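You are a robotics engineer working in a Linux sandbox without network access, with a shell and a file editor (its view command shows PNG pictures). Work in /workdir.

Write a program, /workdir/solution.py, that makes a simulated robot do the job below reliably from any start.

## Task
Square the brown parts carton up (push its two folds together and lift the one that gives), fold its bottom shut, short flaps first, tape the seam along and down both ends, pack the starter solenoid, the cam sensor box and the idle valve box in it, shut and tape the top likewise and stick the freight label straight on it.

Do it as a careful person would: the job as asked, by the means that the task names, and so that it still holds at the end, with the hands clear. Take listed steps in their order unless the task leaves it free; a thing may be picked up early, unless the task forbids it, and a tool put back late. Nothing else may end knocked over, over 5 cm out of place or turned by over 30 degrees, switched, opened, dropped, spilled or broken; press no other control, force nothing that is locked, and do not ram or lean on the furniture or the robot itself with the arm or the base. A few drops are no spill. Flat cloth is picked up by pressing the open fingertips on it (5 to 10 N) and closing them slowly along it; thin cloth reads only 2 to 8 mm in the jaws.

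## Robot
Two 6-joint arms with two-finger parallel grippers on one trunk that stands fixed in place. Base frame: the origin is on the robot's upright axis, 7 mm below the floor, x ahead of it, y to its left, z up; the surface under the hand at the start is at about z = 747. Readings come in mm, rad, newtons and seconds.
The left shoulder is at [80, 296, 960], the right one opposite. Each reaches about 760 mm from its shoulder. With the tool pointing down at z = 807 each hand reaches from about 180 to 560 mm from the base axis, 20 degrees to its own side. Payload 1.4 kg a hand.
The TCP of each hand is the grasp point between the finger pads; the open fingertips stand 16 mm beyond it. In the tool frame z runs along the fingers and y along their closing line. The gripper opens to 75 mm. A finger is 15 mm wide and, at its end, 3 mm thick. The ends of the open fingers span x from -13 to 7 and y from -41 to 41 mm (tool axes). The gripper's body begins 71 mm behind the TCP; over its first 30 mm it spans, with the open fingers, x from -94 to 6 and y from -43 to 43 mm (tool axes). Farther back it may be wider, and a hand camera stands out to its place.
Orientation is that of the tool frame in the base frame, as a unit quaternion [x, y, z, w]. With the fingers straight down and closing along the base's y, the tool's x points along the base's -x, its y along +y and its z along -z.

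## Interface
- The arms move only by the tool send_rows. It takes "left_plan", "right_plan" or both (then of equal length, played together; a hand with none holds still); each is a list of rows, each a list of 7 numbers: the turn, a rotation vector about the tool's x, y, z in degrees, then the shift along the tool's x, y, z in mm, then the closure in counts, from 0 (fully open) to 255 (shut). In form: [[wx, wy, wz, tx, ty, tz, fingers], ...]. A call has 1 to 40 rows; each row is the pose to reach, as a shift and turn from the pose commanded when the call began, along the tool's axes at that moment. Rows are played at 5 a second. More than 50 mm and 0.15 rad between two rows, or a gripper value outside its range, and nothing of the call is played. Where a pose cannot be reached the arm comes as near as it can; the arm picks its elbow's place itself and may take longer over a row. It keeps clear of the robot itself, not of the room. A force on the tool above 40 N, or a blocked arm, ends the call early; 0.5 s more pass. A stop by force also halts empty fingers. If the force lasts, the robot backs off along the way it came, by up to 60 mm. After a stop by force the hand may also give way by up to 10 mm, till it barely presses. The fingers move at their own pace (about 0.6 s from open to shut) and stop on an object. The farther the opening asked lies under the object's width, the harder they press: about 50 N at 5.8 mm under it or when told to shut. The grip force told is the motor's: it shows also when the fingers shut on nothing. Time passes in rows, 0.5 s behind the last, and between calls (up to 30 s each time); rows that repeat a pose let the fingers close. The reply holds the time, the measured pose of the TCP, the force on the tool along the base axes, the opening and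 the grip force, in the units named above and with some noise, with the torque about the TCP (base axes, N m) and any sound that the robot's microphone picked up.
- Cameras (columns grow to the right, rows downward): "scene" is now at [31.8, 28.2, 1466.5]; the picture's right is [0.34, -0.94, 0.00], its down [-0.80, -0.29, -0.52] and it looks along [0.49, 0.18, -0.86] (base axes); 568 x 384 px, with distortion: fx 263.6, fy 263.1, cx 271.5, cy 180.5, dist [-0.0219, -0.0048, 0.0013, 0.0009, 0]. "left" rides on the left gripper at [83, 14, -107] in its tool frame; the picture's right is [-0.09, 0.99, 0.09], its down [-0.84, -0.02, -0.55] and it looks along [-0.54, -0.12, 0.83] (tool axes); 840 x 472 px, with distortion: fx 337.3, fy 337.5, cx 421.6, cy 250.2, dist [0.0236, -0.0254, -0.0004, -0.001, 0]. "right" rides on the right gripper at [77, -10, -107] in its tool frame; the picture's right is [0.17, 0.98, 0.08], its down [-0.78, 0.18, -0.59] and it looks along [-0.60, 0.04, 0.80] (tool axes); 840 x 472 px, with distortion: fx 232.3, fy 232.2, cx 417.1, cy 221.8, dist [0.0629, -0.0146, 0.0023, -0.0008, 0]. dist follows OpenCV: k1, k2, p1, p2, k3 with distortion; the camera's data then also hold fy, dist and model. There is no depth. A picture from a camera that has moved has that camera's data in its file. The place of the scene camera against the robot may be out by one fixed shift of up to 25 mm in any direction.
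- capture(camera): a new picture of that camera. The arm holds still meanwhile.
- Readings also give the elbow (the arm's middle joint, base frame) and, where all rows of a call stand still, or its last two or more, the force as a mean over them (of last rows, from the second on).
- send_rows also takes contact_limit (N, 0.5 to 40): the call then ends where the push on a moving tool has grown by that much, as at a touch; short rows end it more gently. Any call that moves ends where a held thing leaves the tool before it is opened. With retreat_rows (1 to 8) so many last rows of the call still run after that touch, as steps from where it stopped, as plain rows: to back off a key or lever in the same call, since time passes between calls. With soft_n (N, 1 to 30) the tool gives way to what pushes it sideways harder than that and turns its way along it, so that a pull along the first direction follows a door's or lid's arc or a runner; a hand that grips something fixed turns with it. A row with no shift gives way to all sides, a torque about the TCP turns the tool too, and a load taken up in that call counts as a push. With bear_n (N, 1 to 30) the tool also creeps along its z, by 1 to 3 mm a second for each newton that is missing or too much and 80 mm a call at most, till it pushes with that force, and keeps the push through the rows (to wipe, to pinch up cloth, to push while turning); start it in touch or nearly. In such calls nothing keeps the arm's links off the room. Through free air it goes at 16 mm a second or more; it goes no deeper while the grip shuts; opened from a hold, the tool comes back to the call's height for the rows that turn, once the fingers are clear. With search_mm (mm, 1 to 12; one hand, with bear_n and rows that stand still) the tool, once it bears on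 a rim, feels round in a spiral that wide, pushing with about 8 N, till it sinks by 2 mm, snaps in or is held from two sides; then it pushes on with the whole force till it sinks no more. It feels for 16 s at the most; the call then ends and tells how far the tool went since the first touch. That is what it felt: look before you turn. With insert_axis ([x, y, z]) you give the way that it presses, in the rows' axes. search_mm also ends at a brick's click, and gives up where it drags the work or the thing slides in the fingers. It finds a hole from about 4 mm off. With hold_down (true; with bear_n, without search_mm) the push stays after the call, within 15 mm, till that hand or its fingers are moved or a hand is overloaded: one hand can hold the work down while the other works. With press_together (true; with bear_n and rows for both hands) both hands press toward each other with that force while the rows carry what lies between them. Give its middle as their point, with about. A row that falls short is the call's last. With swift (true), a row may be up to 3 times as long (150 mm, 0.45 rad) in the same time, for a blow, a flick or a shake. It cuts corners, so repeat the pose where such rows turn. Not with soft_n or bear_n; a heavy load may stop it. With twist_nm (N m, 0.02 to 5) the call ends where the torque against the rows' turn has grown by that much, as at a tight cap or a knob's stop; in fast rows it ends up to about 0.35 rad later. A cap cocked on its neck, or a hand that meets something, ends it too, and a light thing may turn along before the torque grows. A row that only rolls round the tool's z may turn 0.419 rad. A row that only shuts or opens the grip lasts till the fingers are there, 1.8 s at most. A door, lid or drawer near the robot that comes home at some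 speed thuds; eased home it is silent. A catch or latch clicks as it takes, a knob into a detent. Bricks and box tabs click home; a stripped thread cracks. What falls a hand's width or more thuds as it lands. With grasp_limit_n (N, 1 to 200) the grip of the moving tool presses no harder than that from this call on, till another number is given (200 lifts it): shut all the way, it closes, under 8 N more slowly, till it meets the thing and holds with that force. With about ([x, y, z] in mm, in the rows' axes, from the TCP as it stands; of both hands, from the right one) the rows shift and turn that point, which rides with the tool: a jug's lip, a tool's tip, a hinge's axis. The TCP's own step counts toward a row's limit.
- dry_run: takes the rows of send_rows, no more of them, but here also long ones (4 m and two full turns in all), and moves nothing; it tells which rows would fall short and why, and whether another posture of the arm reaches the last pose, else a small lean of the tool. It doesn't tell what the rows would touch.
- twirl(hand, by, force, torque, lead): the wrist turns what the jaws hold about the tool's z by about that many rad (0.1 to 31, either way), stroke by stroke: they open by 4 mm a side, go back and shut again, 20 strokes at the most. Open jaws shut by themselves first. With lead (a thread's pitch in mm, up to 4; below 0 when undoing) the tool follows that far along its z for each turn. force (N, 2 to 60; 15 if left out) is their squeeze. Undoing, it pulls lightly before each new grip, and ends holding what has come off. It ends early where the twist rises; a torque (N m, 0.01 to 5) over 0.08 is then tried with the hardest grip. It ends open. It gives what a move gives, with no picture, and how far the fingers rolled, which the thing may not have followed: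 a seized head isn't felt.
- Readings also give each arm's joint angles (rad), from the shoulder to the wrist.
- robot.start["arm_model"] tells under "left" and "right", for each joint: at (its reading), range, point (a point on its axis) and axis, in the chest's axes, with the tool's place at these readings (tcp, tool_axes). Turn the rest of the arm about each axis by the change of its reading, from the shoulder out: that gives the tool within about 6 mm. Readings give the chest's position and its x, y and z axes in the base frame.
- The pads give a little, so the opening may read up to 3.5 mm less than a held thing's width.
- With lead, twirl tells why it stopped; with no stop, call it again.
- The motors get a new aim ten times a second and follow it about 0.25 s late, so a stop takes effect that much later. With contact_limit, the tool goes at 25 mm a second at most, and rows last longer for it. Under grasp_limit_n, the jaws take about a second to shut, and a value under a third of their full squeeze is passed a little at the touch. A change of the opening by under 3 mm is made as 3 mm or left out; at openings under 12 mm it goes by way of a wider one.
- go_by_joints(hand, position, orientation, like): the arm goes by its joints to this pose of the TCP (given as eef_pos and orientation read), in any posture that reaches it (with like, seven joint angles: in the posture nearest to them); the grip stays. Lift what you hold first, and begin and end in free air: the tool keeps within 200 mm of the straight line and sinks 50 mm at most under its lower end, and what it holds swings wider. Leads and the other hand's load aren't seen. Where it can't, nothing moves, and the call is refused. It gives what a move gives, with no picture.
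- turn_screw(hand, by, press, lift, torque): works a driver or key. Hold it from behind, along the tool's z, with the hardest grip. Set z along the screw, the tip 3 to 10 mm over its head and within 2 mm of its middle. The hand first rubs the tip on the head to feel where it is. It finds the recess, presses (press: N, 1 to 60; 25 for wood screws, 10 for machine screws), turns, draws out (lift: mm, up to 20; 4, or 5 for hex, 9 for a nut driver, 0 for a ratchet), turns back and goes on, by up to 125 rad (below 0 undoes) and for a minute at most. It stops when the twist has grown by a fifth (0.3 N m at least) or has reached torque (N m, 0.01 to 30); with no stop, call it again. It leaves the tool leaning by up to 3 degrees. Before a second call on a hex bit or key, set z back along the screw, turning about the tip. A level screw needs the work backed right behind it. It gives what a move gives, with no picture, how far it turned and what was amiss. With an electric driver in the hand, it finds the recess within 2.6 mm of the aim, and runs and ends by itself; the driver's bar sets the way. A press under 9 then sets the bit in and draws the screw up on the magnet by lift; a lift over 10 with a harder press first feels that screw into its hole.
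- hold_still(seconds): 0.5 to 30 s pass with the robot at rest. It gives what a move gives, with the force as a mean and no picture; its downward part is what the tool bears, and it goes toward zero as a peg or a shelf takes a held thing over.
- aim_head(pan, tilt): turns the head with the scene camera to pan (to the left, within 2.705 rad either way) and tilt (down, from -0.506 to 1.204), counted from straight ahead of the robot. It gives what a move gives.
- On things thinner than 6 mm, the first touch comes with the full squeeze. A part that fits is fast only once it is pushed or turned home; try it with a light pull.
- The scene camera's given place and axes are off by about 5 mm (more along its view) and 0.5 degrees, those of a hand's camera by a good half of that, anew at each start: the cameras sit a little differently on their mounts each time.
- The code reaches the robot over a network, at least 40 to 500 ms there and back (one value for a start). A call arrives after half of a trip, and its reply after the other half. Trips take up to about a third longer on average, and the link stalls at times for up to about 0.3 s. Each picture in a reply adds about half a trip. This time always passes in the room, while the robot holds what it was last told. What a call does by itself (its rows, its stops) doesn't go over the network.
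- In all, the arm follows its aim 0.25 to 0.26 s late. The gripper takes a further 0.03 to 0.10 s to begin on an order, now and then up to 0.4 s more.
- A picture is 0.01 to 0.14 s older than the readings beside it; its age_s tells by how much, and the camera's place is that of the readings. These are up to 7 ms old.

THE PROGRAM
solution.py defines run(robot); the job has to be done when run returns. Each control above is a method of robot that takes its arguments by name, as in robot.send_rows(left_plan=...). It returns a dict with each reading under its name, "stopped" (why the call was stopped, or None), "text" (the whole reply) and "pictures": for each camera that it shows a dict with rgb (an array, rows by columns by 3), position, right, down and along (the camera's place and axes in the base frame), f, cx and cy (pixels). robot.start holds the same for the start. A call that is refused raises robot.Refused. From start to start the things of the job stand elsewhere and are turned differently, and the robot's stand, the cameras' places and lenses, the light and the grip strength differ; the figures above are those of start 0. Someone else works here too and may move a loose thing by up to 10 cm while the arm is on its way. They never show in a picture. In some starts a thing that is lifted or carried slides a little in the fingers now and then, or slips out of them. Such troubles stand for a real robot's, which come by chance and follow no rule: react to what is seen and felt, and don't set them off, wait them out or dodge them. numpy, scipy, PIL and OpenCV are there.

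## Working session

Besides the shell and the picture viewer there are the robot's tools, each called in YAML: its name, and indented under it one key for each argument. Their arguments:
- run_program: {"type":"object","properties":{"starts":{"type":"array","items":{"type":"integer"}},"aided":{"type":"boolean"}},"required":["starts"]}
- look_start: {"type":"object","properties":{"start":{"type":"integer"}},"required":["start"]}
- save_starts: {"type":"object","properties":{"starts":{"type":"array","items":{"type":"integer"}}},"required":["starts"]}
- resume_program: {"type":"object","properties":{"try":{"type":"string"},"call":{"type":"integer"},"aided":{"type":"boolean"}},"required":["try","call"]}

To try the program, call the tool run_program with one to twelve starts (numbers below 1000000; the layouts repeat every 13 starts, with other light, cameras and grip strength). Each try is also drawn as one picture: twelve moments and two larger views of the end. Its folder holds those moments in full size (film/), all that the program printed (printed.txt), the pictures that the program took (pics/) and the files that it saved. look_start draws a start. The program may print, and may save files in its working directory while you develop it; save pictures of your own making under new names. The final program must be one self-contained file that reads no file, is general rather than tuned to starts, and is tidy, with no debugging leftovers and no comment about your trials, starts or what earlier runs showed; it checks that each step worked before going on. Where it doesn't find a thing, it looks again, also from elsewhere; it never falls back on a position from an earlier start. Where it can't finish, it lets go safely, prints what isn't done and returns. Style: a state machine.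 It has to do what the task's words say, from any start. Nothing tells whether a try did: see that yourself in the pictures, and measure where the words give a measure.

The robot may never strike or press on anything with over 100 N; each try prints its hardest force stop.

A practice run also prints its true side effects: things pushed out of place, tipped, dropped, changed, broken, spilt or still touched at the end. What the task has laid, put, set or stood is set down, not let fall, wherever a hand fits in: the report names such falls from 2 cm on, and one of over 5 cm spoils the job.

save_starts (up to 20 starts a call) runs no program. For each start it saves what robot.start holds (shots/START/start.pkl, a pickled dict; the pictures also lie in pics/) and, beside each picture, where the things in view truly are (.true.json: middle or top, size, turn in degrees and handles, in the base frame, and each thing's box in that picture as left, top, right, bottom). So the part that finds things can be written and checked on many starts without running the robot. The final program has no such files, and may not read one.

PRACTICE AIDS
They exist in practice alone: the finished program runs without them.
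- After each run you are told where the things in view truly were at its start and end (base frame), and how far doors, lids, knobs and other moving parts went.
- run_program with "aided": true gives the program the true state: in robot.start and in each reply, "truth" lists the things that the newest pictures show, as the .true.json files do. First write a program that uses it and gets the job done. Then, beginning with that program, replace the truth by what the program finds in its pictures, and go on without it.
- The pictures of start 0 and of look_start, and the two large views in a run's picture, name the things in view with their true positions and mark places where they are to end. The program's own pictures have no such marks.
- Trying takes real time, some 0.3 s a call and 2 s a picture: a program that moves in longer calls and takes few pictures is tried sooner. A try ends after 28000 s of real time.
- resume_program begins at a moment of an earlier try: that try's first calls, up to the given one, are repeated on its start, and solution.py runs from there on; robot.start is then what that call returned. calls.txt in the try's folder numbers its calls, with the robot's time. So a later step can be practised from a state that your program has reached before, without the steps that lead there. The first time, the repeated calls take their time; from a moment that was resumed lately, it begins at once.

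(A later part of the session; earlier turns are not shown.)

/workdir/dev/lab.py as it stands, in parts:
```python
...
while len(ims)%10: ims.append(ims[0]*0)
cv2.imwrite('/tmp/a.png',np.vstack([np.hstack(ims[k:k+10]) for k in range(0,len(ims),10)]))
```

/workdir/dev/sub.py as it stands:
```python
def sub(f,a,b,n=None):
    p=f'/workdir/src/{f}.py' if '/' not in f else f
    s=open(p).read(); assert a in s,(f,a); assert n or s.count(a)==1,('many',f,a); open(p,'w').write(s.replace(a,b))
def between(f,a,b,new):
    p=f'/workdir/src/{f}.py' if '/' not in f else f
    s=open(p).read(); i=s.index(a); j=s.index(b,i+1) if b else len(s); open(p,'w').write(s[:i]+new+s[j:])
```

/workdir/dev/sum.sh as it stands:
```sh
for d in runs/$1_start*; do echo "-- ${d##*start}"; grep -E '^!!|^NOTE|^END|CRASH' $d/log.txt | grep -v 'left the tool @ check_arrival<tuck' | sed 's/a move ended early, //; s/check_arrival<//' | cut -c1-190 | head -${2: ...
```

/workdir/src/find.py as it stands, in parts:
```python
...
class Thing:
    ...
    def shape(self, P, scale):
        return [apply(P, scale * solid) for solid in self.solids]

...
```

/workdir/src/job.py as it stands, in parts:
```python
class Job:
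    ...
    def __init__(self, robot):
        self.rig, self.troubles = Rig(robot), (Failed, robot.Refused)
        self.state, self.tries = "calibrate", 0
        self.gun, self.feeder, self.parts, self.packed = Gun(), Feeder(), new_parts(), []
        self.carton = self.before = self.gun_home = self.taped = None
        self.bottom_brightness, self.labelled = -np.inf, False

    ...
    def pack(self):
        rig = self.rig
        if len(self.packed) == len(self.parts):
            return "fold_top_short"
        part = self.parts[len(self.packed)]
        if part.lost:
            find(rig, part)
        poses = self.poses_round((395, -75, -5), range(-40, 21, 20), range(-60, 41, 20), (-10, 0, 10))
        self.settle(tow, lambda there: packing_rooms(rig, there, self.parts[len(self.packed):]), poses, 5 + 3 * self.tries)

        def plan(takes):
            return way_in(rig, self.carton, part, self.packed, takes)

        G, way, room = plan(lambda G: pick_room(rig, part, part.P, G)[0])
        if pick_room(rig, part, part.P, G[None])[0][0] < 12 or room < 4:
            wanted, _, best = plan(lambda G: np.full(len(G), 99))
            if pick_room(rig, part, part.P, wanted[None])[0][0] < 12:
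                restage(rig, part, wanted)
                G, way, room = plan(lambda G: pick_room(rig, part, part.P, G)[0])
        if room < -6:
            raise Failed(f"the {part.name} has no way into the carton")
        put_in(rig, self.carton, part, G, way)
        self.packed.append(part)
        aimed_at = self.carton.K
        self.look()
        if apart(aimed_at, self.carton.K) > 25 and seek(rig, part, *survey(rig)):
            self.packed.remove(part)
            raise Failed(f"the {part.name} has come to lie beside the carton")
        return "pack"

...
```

```bash
cd /workdir && python3 - <<'E'
exec(open('/workdir/dev/sub.py').read())
sub('job','''wanted, _, best = plan(lambda G: np.full(len(G), 99))''','''wanted = plan(lambda G: np.full(len(G), 99))[0]''')
sub('job','''(Failed, robot.Refused)''','''(Failed, robot.Refused, ValueError, cv2.error)''')
E
awk 'length>130{print FILENAME": "$0}' src/*.py; ./mk dev/ends.py
```

```text
src/fold.py:     rig.move(speed=70, rest=2, **{hand: [pushing(T, -press * UP, apply(H, edge)) for T, edge, press in zip(way, edges[1:], (1, 4, 6.5, 8, 9))]})
src/pack.py:     along, tilt, lean, deeper = np.reshape(np.meshgrid(vec(-24, 0, 24) / part.weight, range(-50, 51, 10), range(-16, 17, 8), (0, 0.6)),
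src/tape.py:     place, best = roomiest(places_round(vec(520, -480, 0), range(-120, 161, 40), range(-80, 121, 40), range(-180, 180, 20)), rooms, 12)
src/tape.py:                  left=[self.press(flap_hold(self.S, *place), force) for *place, force in ((100, 3, 10), (130, 12, 0), (155, 70, 0))])
src/top.py:     holds = np.concatenate([H @ pose([-across, 0, -12]) @ ridge_tools([way + yaw for way in (90, -90) for yaw in range(-24, 25, 12)])
src/top.py:     held = np.minimum(leeway(rig, holder, holds, ("carton", "arm"), 0), 3 * box_gap(swept(rig, holder, holds, 0), flaps).min(1) + 6)
```

run_program:
  starts: [146,147,148,149,150,151,152,153,154,155,156,157]
  aided: true

```text
start 146: the program ran to its end; ended at 1309 s after 460 calls; force stops 0; side effects: none; picture: runs/127_start146/film.png
truly, at the start (base frame, mm): brown parts carton middle [473.0, -12.0, 749.0], turned -85.0 degrees; starter solenoid middle [269.0, 169.0, 771.0], turned -92.0 degrees; brown parts carton inside top [429.0, -16.0, 830.0], turned -85.0 degrees; cam sensor box middle [403.0, 209.0, 767.0], turned -46.0 degrees; idle valve box middle [433.0, 325.0, 772.0], turned -55.0 degrees; freight label middle [591.0, 174.0, 822.0], turned -100.0 degrees; brown parts carton front bottom flap middle [382.0, -20.0, 749.0], turned to 0.0 degrees (shut 90.0, open 0.0); brown parts carton left bottom flap middle [383.0, 15.0, 755.0], turned to 0.0 degrees (shut 90.0, open 0.0); brown parts carton back bottom flap middle [397.0, -179.0, 758.0], turned to 0.0 degrees (shut 90.0, open 0.0); brown parts carton left wall middle [470.0, 23.0, 755.0], turned to 2.0 degrees (shut 90.0, open 0.0); brown parts carton back wall middle [488.0, -171.0, 758.0], turned to 178.0 degrees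 (shut 90.0, open 0.0); label feeder middle [617.0, 170.0, 784.0], turned -100.0 degrees; brown parts carton left top flap middle [557.0, 31.0, 755.0], turned to 0.0 degrees (shut 90.0, open 0.0); brown parts carton front top flap middle [564.0, -3.0, 749.0], turned to 0.0 degrees (shut 90.0, open 0.0); brown parts carton back top flap middle [579.0, -163.0, 758.0], turned to 0.0 degrees (shut 90.0, open 0.0)
truly, at the end (base frame, mm): brown parts carton middle [530.0, -71.0, 799.0], turned -40.0 degrees; freight label middle [456.0, -163.0, 852.0], turned -130.0 degrees; red tape gun middle [468.0, -459.0, 776.0], turned 55.0 degrees; label feeder middle [617.0, 170.0, 784.0], turned -100.0 degrees
truly, parts that move: brown parts carton front bottom flap turns from 90 (shut) to 0 (open) degrees: 0 at the start, -0.2 to 90.3 on the way, 90 at the end; brown parts carton left bottom flap turns from 90 (shut) to 0 (open) degrees: 0 at the start, -5.8 to 154.9 on the way, 89.7 at the end; brown parts carton back bottom flap turns from 90 (shut) to 0 (open) degrees: 0 at the start, -2.4 to 90.3 on the way, 90 at the end; brown parts carton left wall turns from 90 (shut) to 0 (open) degrees: 2 at the start, 2 to 135 on the way, 89 at the end; brown parts carton back wall turns from 90 (shut) to 0 (open) degrees: 178 at the start, 45 to 178 on the way, 91 at the end; brown parts carton left top flap turns from 90 (shut) to 0 (open) degrees: 0 at the start, -0.6 to 112.9 on the way, 89.9 at the end; brown parts carton front top flap turns from 90 (shut) to 0 (open) degrees: 0 at the start, 0 to 90.3 on the way, 90.2 at the end; brown parts carton back top flap turns from 90 (shut) to 0 (open) degrees: 0 at the start, -1.5 to 90.3 on the way, 90.2 at the end
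The carton is packed, taped and labelled.

start 147: the program ran to its end; ended at 1412 s after 519 calls; force stops 0; side effects: none; picture: runs/127_start147/film.png
truly, at the start (base frame, mm): brown parts carton middle [457.0, -135.0, 747.0], turned -73.0 degrees; starter solenoid middle [523.0, 266.0, 768.0], turned 67.0 degrees; brown parts carton inside top [414.0, -147.0, 828.0], turned -73.0 degrees; cam sensor box middle [398.0, 67.0, 767.0], turned -36.0 degrees; idle valve box middle [515.0, 100.0, 772.0], turned -178.0 degrees; freight label middle [692.0, 113.0, 820.0], turned -83.0 degrees; brown parts carton left bottom flap middle [363.0, -126.0, 753.0], turned to 0.0 degrees (shut 90.0, open 0.0); brown parts carton front bottom flap middle [369.0, -161.0, 747.0], turned to 0.0 degrees (shut 90.0, open 0.0); brown parts carton left wall middle [447.0, -101.0, 753.0], turned to 2.0 degrees (shut 90.0, open 0.0); brown parts carton back bottom flap middle [415.0, -314.0, 756.0], turned to 0.0 degrees (shut 90.0, open 0.0); brown parts carton left top flap middle [530.0, -76.0, 753.0], turned to 0.0 degrees (shut 90.0, open 0.0); brown parts carton front top flap middle [544.0, -109.0, 747.0], turned to 0.0 degrees (shut 90.0, open 0.0); brown parts carton back wall middle [502.0, -288.0, 756.0], turned to 178.0 degrees (shut 90.0, open 0.0); brown parts carton back top flap middle [590.0, -262.0, 756.0], turned to 0.0 degrees (shut 90.0, open 0.0)
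truly, at the end (base frame, mm): brown parts carton middle [582.0, -30.0, 797.0], turned -48.0 degrees; brown parts carton inside top [521.0, -85.0, 753.0], turned -48.0 degrees; freight label middle [555.0, -61.0, 850.0], turned -136.0 degrees
truly, parts that move: brown parts carton left bottom flap turns from 90 (shut) to 0 (open) degrees: 0 at the start, -5.6 to 156.3 on the way, 89.7 at the end; brown parts carton front bottom flap turns from 90 (shut) to 0 (open) degrees: 0 at the start, 0 to 90.3 on the way, 90 at the end; brown parts carton left wall turns from 90 (shut) to 0 (open) degrees: 2 at the start, 2 to 135 on the way, 90.6 at the end; brown parts carton back bottom flap turns from 90 (shut) to 0 (open) degrees: 0 at the start, -2.7 to 90.3 on the way, 90 at the end; brown parts carton left top flap turns from 90 (shut) to 0 (open) degrees: 0 at the start, -0.8 to 113.2 on the way, 89.9 at the end; brown parts carton front top flap turns from 90 (shut) to 0 (open) degrees: 0 at the start, -0.2 to 90.3 on the way, 90.2 at the end; brown parts carton back wall turns from 90 (shut) to 0 (open) degrees: 178 at the start, 45 to 178 on the way, 89.4 at the end; brown parts carton back top flap turns from 90 (shut) to 0 (open) degrees: 0 at the start, -2.9 to 90.3 on the way, 90.2 at the end
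Trouble in packing the parts: the cam sensor box does not go down into the carton.
The carton is packed, taped and labelled.

start 148: the program ran to its end; ended at 1050 s after 382 calls; force stops 0; side effects: none; picture: runs/127_start148/film.png
truly, at the start (base frame, mm): brown parts carton middle [499.0, -122.0, 735.0], turned -95.0 degrees; starter solenoid middle [384.0, 223.0, 757.0], turned 78.0 degrees; brown parts carton inside top [454.0, -119.0, 816.0], turned -95.0 degrees; cam sensor box middle [529.0, 245.0, 752.0], turned 124.0 degrees; idle valve box middle [516.0, 104.0, 756.0], turned 44.0 degrees; freight label middle [635.0, 148.0, 808.0], turned -95.0 degrees; brown parts carton left bottom flap middle [414.0, -80.0, 741.0], turned to 0.0 degrees (shut 90.0, open 0.0); brown parts carton front bottom flap middle [407.0, -115.0, 735.0], turned to 0.0 degrees (shut 90.0, open 0.0); brown parts carton back bottom flap middle [395.0, -274.0, 744.0], turned to 0.0 degrees (shut 90.0, open 0.0); brown parts carton left wall middle [501.0, -87.0, 741.0], turned to 2.0 degrees (shut 90.0, open 0.0); brown parts carton back wall middle [486.0, -281.0, 744.0], turned to 178.0 degrees (shut 90.0, open 0.0); label feeder middle [661.0, 146.0, 770.0], turned -95.0 degrees; brown parts carton left top flap middle [588.0, -94.0, 741.0], turned to 0.0 degrees (shut 90.0, open 0.0); brown parts carton front top flap middle [590.0, -129.0, 735.0], turned to 0.0 degrees (shut 90.0, open 0.0); brown parts carton back top flap middle [577.0, -289.0, 744.0], turned to 0.0 degrees (shut 90.0, open 0.0)
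truly, at the end (base frame, mm): brown parts carton middle [520.0, -25.0, 864.0], turned 146.0 degrees; starter solenoid middle [384.0, 223.0, 757.0], turned 78.0 degrees; brown parts carton inside top [475.0, -93.0, 909.0], turned 146.0 degrees; cam sensor box middle [529.0, 245.0, 752.0], turned 124.0 degrees; idle valve box middle [516.0, 104.0, 756.0], turned 44.0 degrees; freight label middle [635.0, 148.0, 808.0], turned -95.0 degrees
truly, parts that move: brown parts carton left bottom flap turns from 90 (shut) to 0 (open) degrees: 0 at the start, -5.6 to 155.2 on the way, 88.7 at the end; brown parts carton front bottom flap turns from 90 (shut) to 0 (open) degrees: 0 at the start, 0 to 87.3 on the way, 46.3 at the end; brown parts carton back bottom flap turns from 90 (shut) to 0 (open) degrees: 0 at the start, -2.3 to 88.2 on the way, 46.1 at the end; brown parts carton left wall turns from 90 (shut) to 0 (open) degrees: 2 at the start, 2 to 135 on the way, 87.6 at the end; brown parts carton back wall turns from 90 (shut) to 0 (open) degrees: 178 at the start, 45 to 178 on the way, 92.4 at the end; brown parts carton left top flap turns from 90 (shut) to 0 (open) degrees: 0 at the start, 0 to 1.5 on the way, 1.5 at the end; brown parts carton front top flap turns from 90 (shut) to 0 (open) degrees: 0 at the start, 0 to 3.4 on the way, 1 at the end; brown parts carton back top flap turns from 90 (shut) to 0 (open) degrees: 0 at the start, -0.4 to 1.3 on the way, 0.8 at the end
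Trouble in taping the bottom: a move ended early, stopped in row 1 (right hand): the held thing left the tool.
Trouble in taping the bottom: the gun is nowhere to be seen.
Trouble in taping the bottom: the gun is nowhere to be seen.
Trouble in taping the bottom: the gun is nowhere to be seen.
Trouble in taping the bottom: the gun is nowhere to be seen.
Trouble in taping the bottom: the gun is nowhere to be seen.
Not done: taping the bottom, turning the carton over, packing the parts, folding the short top flaps, folding the long top flaps, taping the top, sticking the label on, putting the tape gun back.

start 149: the program ran to its end; ended at 1438 s after 510 calls; force stops 0; side effects: none; picture: runs/127_start149/film.png
truly, at the start (base frame, mm): brown parts carton middle [500.0, -105.0, 746.0], turned -112.0 degrees; starter solenoid middle [554.0, 126.0, 767.0], turned 176.0 degrees; brown parts carton inside top [459.0, -88.0, 828.0], turned -112.0 degrees; cam sensor box middle [575.0, 363.0, 765.0], turned -165.0 degrees; idle valve box middle [439.0, 149.0, 770.0], turned -160.0 degrees; freight label middle [680.0, 131.0, 819.0], turned -93.0 degrees; brown parts carton front bottom flap middle [415.0, -71.0, 746.0], turned to 0.0 degrees (shut 90.0, open 0.0); brown parts carton left bottom flap middle [432.0, -40.0, 753.0], turned to 0.0 degrees (shut 90.0, open 0.0); brown parts carton back bottom flap middle [356.0, -220.0, 755.0], turned to 0.0 degrees (shut 90.0, open 0.0); brown parts carton right bottom flap middle [347.0, -254.0, 749.0], turned to -0.0 degrees (shut 90.0, open 0.0); brown parts carton left wall middle [513.0, -72.0, 753.0], turned to 2.0 degrees (shut 90.0, open 0.0); brown parts carton back wall middle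 [441.0, -253.0, 755.0], turned to 178.0 degrees (shut 90.0, open 0.0); brown parts carton front top flap middle [585.0, -138.0, 746.0], turned to 0.0 degrees (shut 90.0, open 0.0); brown parts carton left top flap middle [594.0, -104.0, 753.0], turned to 0.0 degrees (shut 90.0, open 0.0); brown parts carton back top flap middle [526.0, -287.0, 755.0], turned to 0.0 degrees (shut 90.0, open 0.0)
truly, at the end (base frame, mm): brown parts carton middle [598.0, -29.0, 796.0], turned -46.0 degrees; freight label middle [515.0, -110.0, 849.0], turned -138.0 degrees
truly, parts that move: brown parts carton front bottom flap turns from 90 (shut) to 0 (open) degrees: 0 at the start, 0 to 90.3 on the way, 90 at the end; brown parts carton left bottom flap turns from 90 (shut) to 0 (open) degrees: 0 at the start, -5.7 to 155.5 on the way, 89.7 at the end; brown parts carton back bottom flap turns from 90 (shut) to 0 (open) degrees: 0 at the start, -2.3 to 90.3 on the way, 90 at the end; brown parts carton right bottom flap turns from 90 (shut) to 0 (open) degrees: -0 at the start, -0 to 156.9 on the way, 89.7 at the end; brown parts carton left wall turns from 90 (shut) to 0 (open) degrees: 2 at the start, 2 to 135 on the way, 89.1 at the end; brown parts carton back wall turns from 90 (shut) to 0 (open) degrees: 178 at the start, 45 to 178 on the way, 90.9 at the end; brown parts carton front top flap turns from 90 (shut) to 0 (open) degrees: 0 at the start, -0.3 to 90.3 on the way, 90.2 at the end; brown parts carton left top flap turns from 90 (shut) to 0 (open) degrees: 0 at the start, -0.7 to 114.8 on the way, 89.9 at the end
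Trouble in taping the bottom: a move ended early, stopped in row 11 (right hand): the held thing left the tool.
Trouble in packing the parts: a move ended early, stopped in row 6 (left hand): the held thing left the tool.
The carton is packed, taped and labelled.

start 150: the program ran to its end; ended at 1373 s after 525 calls; force stops 0; side effects: none; picture: runs/127_start150/film.png
truly, at the start (base frame, mm): brown parts carton middle [504.0, -144.0, 750.0], turned -112.0 degrees; starter solenoid middle [422.0, 299.0, 772.0], turned 122.0 degrees; brown parts carton inside top [463.0, -127.0, 831.0], turned -112.0 degrees; cam sensor box middle [339.0, 111.0, 769.0], turned 102.0 degrees; idle valve box middle [445.0, 78.0, 774.0], turned -4.0 degrees; freight label middle [569.0, 213.0, 823.0], turned -103.0 degrees; brown parts carton back bottom flap middle [360.0, -258.0, 759.0], turned to 0.0 degrees (shut 90.0, open 0.0); brown parts carton front bottom flap middle [420.0, -110.0, 750.0], turned to 0.0 degrees (shut 90.0, open 0.0); brown parts carton left bottom flap middle [436.0, -79.0, 756.0], turned to 0.0 degrees (shut 90.0, open 0.0); brown parts carton right bottom flap middle [351.0, -292.0, 753.0], turned to -0.0 degrees (shut 90.0, open 0.0); brown parts carton back wall middle [445.0, -292.0, 759.0], turned to 178.0 degrees (shut 90.0, open 0.0); brown parts carton left wall middle [517.0, -111.0, 756.0], turned to 2.0 degrees (shut 90.0, open 0.0); brown parts carton back top flap middle [530.0, -326.0, 759.0], turned to 0.0 degrees (shut 90.0, open 0.0); brown parts carton front top flap middle [589.0, -178.0, 750.0], turned to 0.0 degrees (shut 90.0, open 0.0); brown parts carton left top flap middle [599.0, -144.0,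 756.0], turned to 0.0 degrees (shut 90.0, open 0.0); red tape gun middle [454.0, -516.0, 777.0], turned 42.0 degrees
truly, at the end (base frame, mm): brown parts carton middle [518.0, -117.0, 800.0], turned -71.0 degrees; freight label middle [406.0, -159.0, 853.0], turned -160.0 degrees; red tape gun middle [452.0, -518.0, 777.0], turned 41.0 degrees; label feeder middle [594.0, 207.0, 785.0], turned -103.0 degrees
truly, parts that move: brown parts carton back bottom flap turns from 90 (shut) to 0 (open) degrees: 0 at the start, -2.7 to 90.3 on the way, 90 at the end; brown parts carton front bottom flap turns from 90 (shut) to 0 (open) degrees: 0 at the start, 0 to 90.3 on the way, 90 at the end; brown parts carton left bottom flap turns from 90 (shut) to 0 (open) degrees: 0 at the start, -5.5 to 155.8 on the way, 89.7 at the end; brown parts carton right bottom flap turns from 90 (shut) to 0 (open) degrees: -0 at the start, -0.2 to 152.1 on the way, 89.7 at the end; brown parts carton back wall turns from 90 (shut) to 0 (open) degrees: 178 at the start, 45 to 178 on the way, 90.9 at the end; brown parts carton left wall turns from 90 (shut) to 0 (open) degrees: 2 at the start, 2 to 135 on the way, 89.1 at the end; brown parts carton back top flap turns from 90 (shut) to 0 (open) degrees: 0 at the start, -2.5 to 90.3 on the way, 90.2 at the end; brown parts carton front top flap turns from 90 (shut) to 0 (open) degrees: 0 at the start, 0 to 90.3 on the way, 90.2 at the end
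Trouble in packing the parts: the idle valve box is not in the hand as it should be.
The carton is packed, taped and labelled.

start 151: the program ran to its end; ended at 1311 s after 492 calls; force stops 1, the hardest at 40 N; side effects: none; picture: runs/127_start151/film.png
truly, at the start (base frame, mm): brown parts carton middle [378.0, -123.0, 734.0], turned -96.0 degrees; starter solenoid middle [320.0, 281.0, 756.0], turned 68.0 degrees; brown parts carton inside top [334.0, -118.0, 816.0], turned -96.0 degrees; cam sensor box middle [309.0, 148.0, 752.0], turned 46.0 degrees; idle valve box middle [412.0, 137.0, 757.0], turned 110.0 degrees; freight label middle [549.0, 137.0, 808.0], turned -69.0 degrees; brown parts carton left bottom flap middle [295.0, -79.0, 741.0], turned to 0.0 degrees (shut 90.0, open 0.0); brown parts carton front bottom flap middle [287.0, -113.0, 734.0], turned to 0.0 degrees (shut 90.0, open 0.0); brown parts carton left wall middle [382.0, -88.0, 741.0], turned to 2.0 degrees (shut 90.0, open 0.0); brown parts carton back bottom flap middle [271.0, -272.0, 744.0], turned to 0.0 degrees (shut 90.0, open 0.0); brown parts carton back wall middle [362.0, -282.0, 744.0], turned to 178.0 degrees (shut 90.0, open 0.0); brown parts carton left top flap middle [469.0, -97.0, 741.0], turned to 0.0 degrees (shut 90.0, open 0.0); brown parts carton front top flap middle [469.0, -132.0, 734.0], turned to 0.0 degrees (shut 90.0, open 0.0); brown parts carton back top flap middle [453.0, -291.0, 744.0], turned to 0.0 degrees (shut 90.0, open 0.0)
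truly, at the end (base frame, mm): brown parts carton middle [515.0, -142.0, 785.0], turned -50.0 degrees; freight label middle [425.0, -220.0, 837.0], turned -140.0 degrees; red tape gun middle [464.0, -462.0, 761.0], turned -23.0 degrees; label feeder middle [574.0, 146.0, 770.0], turned -69.0 degrees
truly, parts that move: brown parts carton left bottom flap turns from 90 (shut) to 0 (open) degrees: 0 at the start, -5.6 to 154.8 on the way, 89.7 at the end; brown parts carton front bottom flap turns from 90 (shut) to 0 (open) degrees: 0 at the start, 0 to 90.4 on the way, 90 at the end; brown parts carton left wall turns from 90 (shut) to 0 (open) degrees: 2 at the start, 2 to 135 on the way, 87.6 at the end; brown parts carton back bottom flap turns from 90 (shut) to 0 (open) degrees: 0 at the start, -2.4 to 90.3 on the way, 90 at the end; brown parts carton back wall turns from 90 (shut) to 0 (open) degrees: 178 at the start, 45 to 178 on the way, 92.4 at the end; brown parts carton left top flap turns from 90 (shut) to 0 (open) degrees: 0 at the start, -0.8 to 115.1 on the way, 89.9 at the end; brown parts carton front top flap turns from 90 (shut) to 0 (open) degrees: 0 at the start, -1.3 to 90.3 on the way, 90.2 at the end; brown parts carton back top flap turns from 90 (shut) to 0 (open) degrees: 0 at the start, -0.9 to 90.3 on the way, 90.2 at the end
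Trouble in squaring the carton up: a move ended early, stopped in row 20 (left hand): the force on the tool passed its limit at 40 N (the readings are from after the stop).
The carton is packed, taped and labelled.

start 152: the program ran to its end; ended at 1479 s after 514 calls; force stops 0; side effects: none; picture: runs/127_start152/film.png
truly, at the start (base frame, mm): brown parts carton middle [380.0, -138.0, 751.0], turned -95.0 degrees; starter solenoid middle [358.0, 230.0, 772.0], turned -124.0 degrees; brown parts carton inside top [336.0, -134.0, 832.0], turned -95.0 degrees; cam sensor box middle [284.0, 118.0, 770.0], turned 133.0 degrees; idle valve box middle [368.0, 32.0, 776.0], turned 108.0 degrees; freight label middle [517.0, 132.0, 824.0], turned -95.0 degrees; brown parts carton left bottom flap middle [296.0, -96.0, 757.0], turned to 0.0 degrees (shut 90.0, open 0.0); brown parts carton front bottom flap middle [289.0, -130.0, 751.0], turned to 0.0 degrees (shut 90.0, open 0.0); brown parts carton left wall middle [383.0, -103.0, 757.0], turned to 2.0 degrees (shut 90.0, open 0.0); brown parts carton left top flap middle [470.0, -110.0, 757.0], turned to 0.0 degrees (shut 90.0, open 0.0); brown parts carton front top flap middle [471.0, -145.0, 751.0], turned to 0.0 degrees (shut 90.0, open 0.0); brown parts carton back bottom flap middle [276.0, -290.0, 760.0], turned to 0.0 degrees (shut 90.0, open 0.0); brown parts carton back wall middle [367.0, -297.0, 760.0], turned to 178.0 degrees (shut 90.0, open 0.0); brown parts carton back top flap middle [458.0, -304.0, 760.0], turned to 0.0 degrees (shut 90.0, open 0.0); label feeder middle [543.0, 130.0, 786.0], turned -95.0 degrees
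truly, at the end (base frame, mm): brown parts carton middle [512.0, -111.0, 801.0], turned -60.0 degrees; brown parts carton inside top [441.0, -152.0, 757.0], turned -60.0 degrees; freight label middle [415.0, -171.0, 854.0], turned -151.0 degrees; red tape gun middle [372.0, -542.0, 778.0], turned 2.0 degrees; label feeder middle [543.0, 130.0, 786.0], turned -95.0 degrees
truly, parts that move: brown parts carton left bottom flap turns from 90 (shut) to 0 (open) degrees: 0 at the start, -5.6 to 155.9 on the way, 89.7 at the end; brown parts carton front bottom flap turns from 90 (shut) to 0 (open) degrees: 0 at the start, 0 to 90.3 on the way, 90 at the end; brown parts carton left wall turns from 90 (shut) to 0 (open) degrees: 2 at the start, 2 to 135 on the way, 89 at the end; brown parts carton left top flap turns from 90 (shut) to 0 (open) degrees: 0 at the start, -1.8 to 114.8 on the way, 89.9 at the end; brown parts carton front top flap turns from 90 (shut) to 0 (open) degrees: 0 at the start, 0 to 90.3 on the way, 90.2 at the end; brown parts carton back bottom flap turns from 90 (shut) to 0 (open) degrees: 0 at the start, -2.4 to 90.3 on the way, 90 at the end; brown parts carton back wall turns from 90 (shut) to 0 (open) degrees: 178 at the start, 45 to 178 on the way, 91 at the end; brown parts carton back top flap turns from 90 (shut) to 0 (open) degrees: 0 at the start, -1.1 to 90.3 on the way, 90.2 at the end
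Trouble in packing the parts: the starter solenoid is no longer where it was.
The carton is packed, taped and labelled.

start 153: the program ran to its end; ended at 1314 s after 477 calls; force stops 0; side effects: none; picture: runs/127_start153/film.png
truly, at the start (base frame, mm): brown parts carton middle [407.0, 10.0, 745.0], turned -108.0 degrees; starter solenoid middle [401.0, 238.0, 767.0], turned -20.0 degrees; brown parts carton inside top [364.0, 24.0, 827.0], turned -108.0 degrees; cam sensor box middle [281.0, 241.0, 763.0], turned 118.0 degrees; idle valve box middle [336.0, 362.0, 768.0], turned -166.0 degrees; freight label middle [487.0, 390.0, 819.0], turned -82.0 degrees; brown parts carton front bottom flap middle [320.0, 38.0, 745.0], turned to 0.0 degrees (shut 90.0, open 0.0); brown parts carton left bottom flap middle [334.0, 70.0, 752.0], turned to 0.0 degrees (shut 90.0, open 0.0); brown parts carton back bottom flap middle [271.0, -114.0, 755.0], turned to 0.0 degrees (shut 90.0, open 0.0); brown parts carton left wall middle [417.0, 43.0, 752.0], turned to 2.0 degrees (shut 90.0, open 0.0); label feeder middle [512.0, 394.0, 781.0], turned -82.0 degrees; brown parts carton back wall middle [358.0, -142.0, 755.0], turned to 178.0 degrees (shut 90.0, open 0.0); brown parts carton left top flap middle [501.0, 16.0, 752.0], turned to 0.0 degrees (shut 90.0, open 0.0); brown parts carton front top flap middle [494.0, -18.0, 745.0], turned to 0.0 degrees (shut 90.0, open 0.0); brown parts carton back top flap middle [444.0, -170.0, 755.0], turned to 0.0 degrees (shut 90.0, open 0.0)
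truly, at the end (base frame, mm): brown parts carton middle [545.0, -105.0, 796.0], turned -65.0 degrees; freight label middle [505.0, -126.0, 848.0], turned -154.0 degrees; label feeder middle [512.0, 394.0, 781.0], turned -82.0 degrees
truly, parts that move: brown parts carton front bottom flap turns from 90 (shut) to 0 (open) degrees: 0 at the start, -0.3 to 90.3 on the way, 90 at the end; brown parts carton left bottom flap turns from 90 (shut) to 0 (open) degrees: 0 at the start, -5.9 to 155 on the way, 89.7 at the end; brown parts carton back bottom flap turns from 90 (shut) to 0 (open) degrees: 0 at the start, -2.2 to 90.3 on the way, 90 at the end; brown parts carton left wall turns from 90 (shut) to 0 (open) degrees: 2 at the start, 2 to 135 on the way, 89.3 at the end; brown parts carton back wall turns from 90 (shut) to 0 (open) degrees: 178 at the start, 45 to 178 on the way, 90.7 at the end; brown parts carton left top flap turns from 90 (shut) to 0 (open) degrees: 0 at the start, -1 to 113.5 on the way, 89.9 at the end; brown parts carton front top flap turns from 90 (shut) to 0 (open) degrees: 0 at the start, -0.1 to 90.3 on the way, 90.2 at the end; brown parts carton back top flap turns from 90 (shut) to 0 (open) degrees: 0 at the start, -2.6 to 90.3 on the way, 90.2 at the end
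The carton is packed, taped and labelled.

start 154: the program ran to its end; ended at 1442 s after 530 calls; force stops 0; side effects: none; picture: runs/127_start154/film.png
truly, at the start (base frame, mm): brown parts carton middle [411.0, -131.0, 740.0], turned -90.0 degrees; starter solenoid middle [385.0, 127.0, 763.0], turned -130.0 degrees; brown parts carton inside top [367.0, -130.0, 822.0], turned -90.0 degrees; cam sensor box middle [608.0, 79.0, 757.0], turned 121.0 degrees; idle valve box middle [451.0, 251.0, 762.0], turned -146.0 degrees; freight label middle [647.0, 199.0, 814.0], turned -113.0 degrees; brown parts carton left bottom flap middle [324.0, -95.0, 747.0], turned to 0.0 degrees (shut 90.0, open 0.0); brown parts carton front bottom flap middle [320.0, -130.0, 740.0], turned to 0.0 degrees (shut 90.0, open 0.0); brown parts carton left wall middle [412.0, -96.0, 747.0], turned to 2.0 degrees (shut 90.0, open 0.0); brown parts carton back bottom flap middle [319.0, -290.0, 750.0], turned to 0.0 degrees (shut 90.0, open 0.0); brown parts carton back wall middle [410.0, -291.0, 750.0], turned to 178.0 degrees (shut 90.0, open 0.0); brown parts carton left top flap middle [499.0, -96.0, 747.0], turned to 0.0 degrees (shut 90.0, open 0.0); brown parts carton front top flap middle [503.0, -131.0, 740.0], turned to 0.0 degrees (shut 90.0, open 0.0); brown parts carton back top flap middle [501.0, -291.0, 750.0], turned to 0.0 degrees (shut 90.0, open 0.0); label feeder middle [671.0, 189.0, 776.0], turned -113.0 degrees
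truly, at the end (base frame, mm): brown parts carton middle [571.0, -34.0, 791.0], turned -57.0 degrees; freight label middle [474.0, -104.0, 843.0], turned -147.0 degrees; red tape gun middle [511.0, -532.0, 767.0], turned 41.0 degrees
truly, parts that move: brown parts carton left bottom flap turns from 90 (shut) to 0 (open) degrees: 0 at the start, -5.2 to 155.1 on the way, 89.7 at the end; brown parts carton front bottom flap turns from 90 (shut) to 0 (open) degrees: 0 at the start, 0 to 90.3 on the way, 90 at the end; brown parts carton left wall turns from 90 (shut) to 0 (open) degrees: 2 at the start, 2 to 135 on the way, 89.1 at the end; brown parts carton back bottom flap turns from 90 (shut) to 0 (open) degrees: 0 at the start, -3.7 to 90.3 on the way, 90 at the end; brown parts carton back wall turns from 90 (shut) to 0 (open) degrees: 178 at the start, 45 to 178 on the way, 90.9 at the end; brown parts carton left top flap turns from 90 (shut) to 0 (open) degrees: 0 at the start, -2.4 to 115.3 on the way, 89.9 at the end; brown parts carton front top flap turns from 90 (shut) to 0 (open) degrees: 0 at the start, -0.3 to 90.3 on the way, 90.2 at the end; brown parts carton back top flap turns from 90 (shut) to 0 (open) degrees: 0 at the start, -1.9 to 90.3 on the way, 90.2 at the end
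Trouble in squaring the carton up: the carton's folds have not given.
The carton is packed, taped and labelled.

start 155: the program ran to its end; ended at 1586 s after 560 calls; force stops 0; side effects: none; picture: runs/127_start155/film.png
truly, at the start (base frame, mm): brown parts carton middle [414.0, -91.0, 748.0], turned -92.0 degrees; starter solenoid middle [389.0, 261.0, 768.0], turned 132.0 degrees; brown parts carton inside top [370.0, -90.0, 829.0], turned -92.0 degrees; cam sensor box middle [354.0, 73.0, 765.0], turned -13.0 degrees; idle valve box middle [506.0, 108.0, 770.0], turned 21.0 degrees; freight label middle [529.0, 262.0, 821.0], turned -101.0 degrees; brown parts carton left bottom flap middle [328.0, -53.0, 754.0], turned to 0.0 degrees (shut 90.0, open 0.0); brown parts carton front bottom flap middle [323.0, -88.0, 748.0], turned to 0.0 degrees (shut 90.0, open 0.0); brown parts carton left wall middle [416.0, -56.0, 754.0], turned to 2.0 degrees (shut 90.0, open 0.0); brown parts carton back bottom flap middle [317.0, -248.0, 757.0], turned to 0.0 degrees (shut 90.0, open 0.0); brown parts carton left top flap middle [503.0, -60.0, 754.0], turned to 0.0 degrees (shut 90.0, open 0.0); brown parts carton back wall middle [408.0, -251.0, 757.0], turned to 178.0 degrees (shut 90.0, open 0.0); brown parts carton front top flap middle [506.0, -95.0, 748.0], turned to 0.0 degrees (shut 90.0, open 0.0); brown parts carton back top flap middle [500.0, -255.0, 757.0], turned to 0.0 degrees (shut 90.0, open 0.0); label feeder middle [554.0, 257.0, 783.0], turned -101.0 degrees; leaflet middle [757.0, -74.0, 879.0], turned -92.0 degrees
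truly, at the end (base frame, mm): brown parts carton middle [513.0, -81.0, 798.0], turned -43.0 degrees; freight label middle [438.0, -172.0, 851.0], turned -132.0 degrees; label feeder middle [554.0, 257.0, 783.0], turned -101.0 degrees; red tape gun middle [442.0, -501.0, 775.0], turned -35.0 degrees
truly, parts that move: brown parts carton left bottom flap turns from 90 (shut) to 0 (open) degrees: 0 at the start, -5.5 to 154.9 on the way, 89.7 at the end; brown parts carton front bottom flap turns from 90 (shut) to 0 (open) degrees: 0 at the start, 0 to 90.3 on the way, 90 at the end; brown parts carton left wall turns from 90 (shut) to 0 (open) degrees: 2 at the start, 2 to 135 on the way, 87.6 at the end; brown parts carton back bottom flap turns from 90 (shut) to 0 (open) degrees: 0 at the start, -2.4 to 90.3 on the way, 90 at the end; brown parts carton left top flap turns from 90 (shut) to 0 (open) degrees: 0 at the start, -1.7 to 114 on the way, 89.9 at the end; brown parts carton back wall turns from 90 (shut) to 0 (open) degrees: 178 at the start, 45 to 178 on the way, 92.4 at the end; brown parts carton front top flap turns from 90 (shut) to 0 (open) degrees: 0 at the start, -1.3 to 90.3 on the way, 90.2 at the end; brown parts carton back top flap turns from 90 (shut) to 0 (open) degrees: 0 at the start, -1.2 to 90.3 on the way, 90.2 at the end
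Trouble in taping the bottom: a move ended early, stopped in row 33 (right hand): the held thing left the tool.
Trouble in taping the bottom: the tape does not hold the flaps shut.
Trouble in taping the top: a move ended early, stopped in row 5 (right hand): the held thing left the tool.
The carton is packed, taped and labelled.

start 156: the program ran to its end; ended at 1366 s after 501 calls; force stops 0; side effects: none; picture: runs/127_start156/film.png
truly, at the start (base frame, mm): brown parts carton middle [472.0, -12.0, 748.0], turned -106.0 degrees; starter solenoid middle [343.0, 258.0, 771.0], turned -37.0 degrees; brown parts carton inside top [429.0, 1.0, 830.0], turned -106.0 degrees; cam sensor box middle [445.0, 380.0, 765.0], turned 40.0 degrees; idle valve box middle [448.0, 285.0, 770.0], turned -88.0 degrees; freight label middle [559.0, 237.0, 822.0], turned -125.0 degrees; brown parts carton back bottom flap middle [340.0, -140.0, 758.0], turned to 0.0 degrees (shut 90.0, open 0.0); brown parts carton front bottom flap middle [384.0, 13.0, 748.0], turned to 0.0 degrees (shut 90.0, open 0.0); brown parts carton right bottom flap middle [334.0, -175.0, 751.0], turned to -0.0 degrees (shut 90.0, open 0.0); brown parts carton left bottom flap middle [397.0, 46.0, 755.0], turned to 0.0 degrees (shut 90.0, open 0.0); brown parts carton back wall middle [427.0, -165.0, 758.0], turned to 178.0 degrees (shut 90.0, open 0.0); brown parts carton left wall middle [481.0, 22.0, 755.0], turned to 2.0 degrees (shut 90.0, open 0.0); brown parts carton back top flap middle [515.0, -191.0, 758.0], turned to 0.0 degrees (shut 90.0, open 0.0); brown parts carton front top flap middle [559.0, -37.0, 748.0], turned to 0.0 degrees (shut 90.0, open 0.0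); brown parts carton left top flap middle [565.0, -2.0, 755.0], turned to 0.0 degrees (shut 90.0, open 0.0); label feeder middle [580.0, 222.0, 784.0], turned -125.0 degrees
truly, at the end (base frame, mm): brown parts carton middle [538.0, -28.0, 799.0], turned -37.0 degrees; freight label middle [469.0, -125.0, 852.0], turned -127.0 degrees; label feeder middle [580.0, 222.0, 784.0], turned -125.0 degrees
truly, parts that move: brown parts carton back bottom flap turns from 90 (shut) to 0 (open) degrees: 0 at the start, -2.6 to 90.3 on the way, 90 at the end; brown parts carton front bottom flap turns from 90 (shut) to 0 (open) degrees: 0 at the start, 0 to 90.3 on the way, 90 at the end; brown parts carton right bottom flap turns from 90 (shut) to 0 (open) degrees: -0 at the start, -0 to 153.5 on the way, 89.7 at the end; brown parts carton left bottom flap turns from 90 (shut) to 0 (open) degrees: 0 at the start, -5.5 to 154.5 on the way, 89.7 at the end; brown parts carton back wall turns from 90 (shut) to 0 (open) degrees: 178 at the start, 45 to 178 on the way, 90.8 at the end; brown parts carton left wall turns from 90 (shut) to 0 (open) degrees: 2 at the start, 2 to 135 on the way, 89.2 at the end; brown parts carton back top flap turns from 90 (shut) to 0 (open) degrees: 0 at the start, -0.9 to 90.3 on the way, 90.2 at the end; brown parts carton front top flap turns from 90 (shut) to 0 (open) degrees: 0 at the start, 0 to 90.3 on the way, 90.2 at the end
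Trouble in packing the parts: the starter solenoid is no longer where it was.
Trouble in packing the parts: a move ended early, stopped in row 4 (left hand): the held thing left the tool.
The carton is packed, taped and labelled.

start 157: the program ran to its end; ended at 1268 s after 491 calls; force stops 0; side effects: none; picture: runs/127_start157/film.png
truly, at the start (base frame, mm): brown parts carton middle [507.0, -181.0, 739.0], turned -121.0 degrees; starter solenoid middle [403.0, 139.0, 761.0], turned -6.0 degrees; brown parts carton inside top [469.0, -158.0, 821.0], turned -121.0 degrees; cam sensor box middle [401.0, 310.0, 757.0], turned 66.0 degrees; idle valve box middle [541.0, 74.0, 762.0], turned 10.0 degrees; freight label middle [493.0, 260.0, 812.0], turned -98.0 degrees; brown parts carton front bottom flap middle [429.0, -134.0, 739.0], turned to 0.0 degrees (shut 90.0, open 0.0); brown parts carton back bottom flap middle [347.0, -272.0, 748.0], turned to 0.0 degrees (shut 90.0, open 0.0); brown parts carton left bottom flap middle [450.0, -106.0, 746.0], turned to 0.0 degrees (shut 90.0, open 0.0); brown parts carton right bottom flap middle [333.0, -304.0, 742.0], turned to -0.0 degrees (shut 90.0, open 0.0); brown parts carton back wall middle [426.0, -318.0, 748.0], turned to 178.0 degrees (shut 90.0, open 0.0); brown parts carton left wall middle [525.0, -151.0, 746.0], turned to 2.0 degrees (shut 90.0, open 0.0); brown parts carton front top flap middle [586.0, -228.0, 739.0], turned to 0.0 degrees (shut 90.0, open 0.0); brown parts carton left top flap middle [601.0, -195.0, 746.0], turned to 0.0 degrees (shut 90.0, open 0.0); brown parts carton back top flap middle [504.0, -365.0, 748.0], turned to 0.0 degrees (shut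 90.0, open 0.0); label feeder middle [518.0, 257.0, 775.0], turned -98.0 degrees
truly, at the end (base frame, mm): brown parts carton middle [546.0, -102.0, 790.0], turned -68.0 degrees; freight label middle [505.0, -123.0, 842.0], turned -158.0 degrees; label feeder middle [518.0, 257.0, 775.0], turned -98.0 degrees; red tape gun middle [400.0, -538.0, 766.0], turned 18.0 degrees
truly, parts that move: brown parts carton front bottom flap turns from 90 (shut) to 0 (open) degrees: 0 at the start, 0 to 90.3 on the way, 90 at the end; brown parts carton back bottom flap turns from 90 (shut) to 0 (open) degrees: 0 at the start, -2.3 to 90.3 on the way, 90 at the end; brown parts carton left bottom flap turns from 90 (shut) to 0 (open) degrees: 0 at the start, -5.6 to 156 on the way, 89.7 at the end; brown parts carton right bottom flap turns from 90 (shut) to 0 (open) degrees: -0 at the start, -0.3 to 160.4 on the way, 89.7 at the end; brown parts carton back wall turns from 90 (shut) to 0 (open) degrees: 178 at the start, 45 to 178 on the way, 90.8 at the end; brown parts carton left wall turns from 90 (shut) to 0 (open) degrees: 2 at the start, 2 to 135 on the way, 89.2 at the end; brown parts carton front top flap turns from 90 (shut) to 0 (open) degrees: 0 at the start, -3.4 to 90.3 on the way, 90.2 at the end; brown parts carton left top flap turns from 90 (shut) to 0 (open) degrees: 0 at the start, -1.3 to 114.7 on the way, 89.9 at the end
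The carton is packed, taped and labelled.
```

```bash
cd /workdir && bash dev/sum.sh 127; cat > dev/endpics.py <<'E'
import cv2,glob,sys,numpy as np
ims=[]
for f in sorted(glob.glob(f'/workdir/runs/{sys.argv[1]}_start*/ends.png')):
    a=cv2.imread(f); a=np.pad(a,((14,0),(0,190-a.shape[1]),(0,0))); cv2.putText(a,f.split('start')[1].split('/')[0],(2,11),0,0.4,(255,255,255)); ims.append(a)
while len(ims)%6: ims.append(ims[0]*0)
cv2.imwrite('/tmp/a.png',np.vstack([np.hstack(ims[k:k+6]) for k in range(0,len(ims),6)]))
E
python3 dev/endpics.py 127
```

```text
-- 146
-- 147
!! 274 the cam sensor box does not go down into the carton @ put_in<pack<step<run
-- 148
!! 199 stopped in row 1 (right hand): the held thing left the tool @ travel<shut_flaps<tape
!! 239 the gun is nowhere to be seen @ find<right_gun<ready_gun<tape
!! 274 the gun is nowhere to be seen @ find<right_gun<ready_gun<tape
!! 311 the gun is nowhere to be seen @ find<right_gun<ready_gun<tape
!! 346 the gun is nowhere to be seen @ find<right_gun<ready_gun<tape
!! 381 the gun is nowhere to be seen @ find<right_gun<ready_gun<tape
-- 149
!! 197 stopped in row 11 (right hand): the held thing left the tool @ travel<reach_for_carton<shut_flaps
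!! 301 stopped in row 6 (left hand): the held thing left the tool @ travel<reach_for_carton<put_in
-- 150
!! 290 the idle valve box is not in the hand as it should be @ check_held<fetch<restage<pack
-- 151
!! 78 stopped in row 20 (left hand): the force on the tool passed its limit at 40 N (the reading @ square_up<square<step
-- 152
!! 274 the starter solenoid is no longer where it was @ confirm<fetch<put_in<pack
-- 153
-- 154
!! 71 the carton's folds have not given @ square_up<square<step<run
-- 155
NOTE 242 ['heard: thud']
!! 242 stopped in row 33 (right hand): the held thing left the tool @ travel<tape<tape_bottom
!! 259 the tape does not hold the flaps shut @ tape<tape_bottom<step<run
!! 473 stopped in row 5 (right hand): the held thing left the tool @ tape<tape<tape_top
-- 156
!! 254 the starter solenoid is no longer where it was @ confirm<fetch<put_in<pack
!! 301 stopped in row 4 (left hand): the held thing left the tool @ travel<reach_for_carton<put_in
-- 157
```

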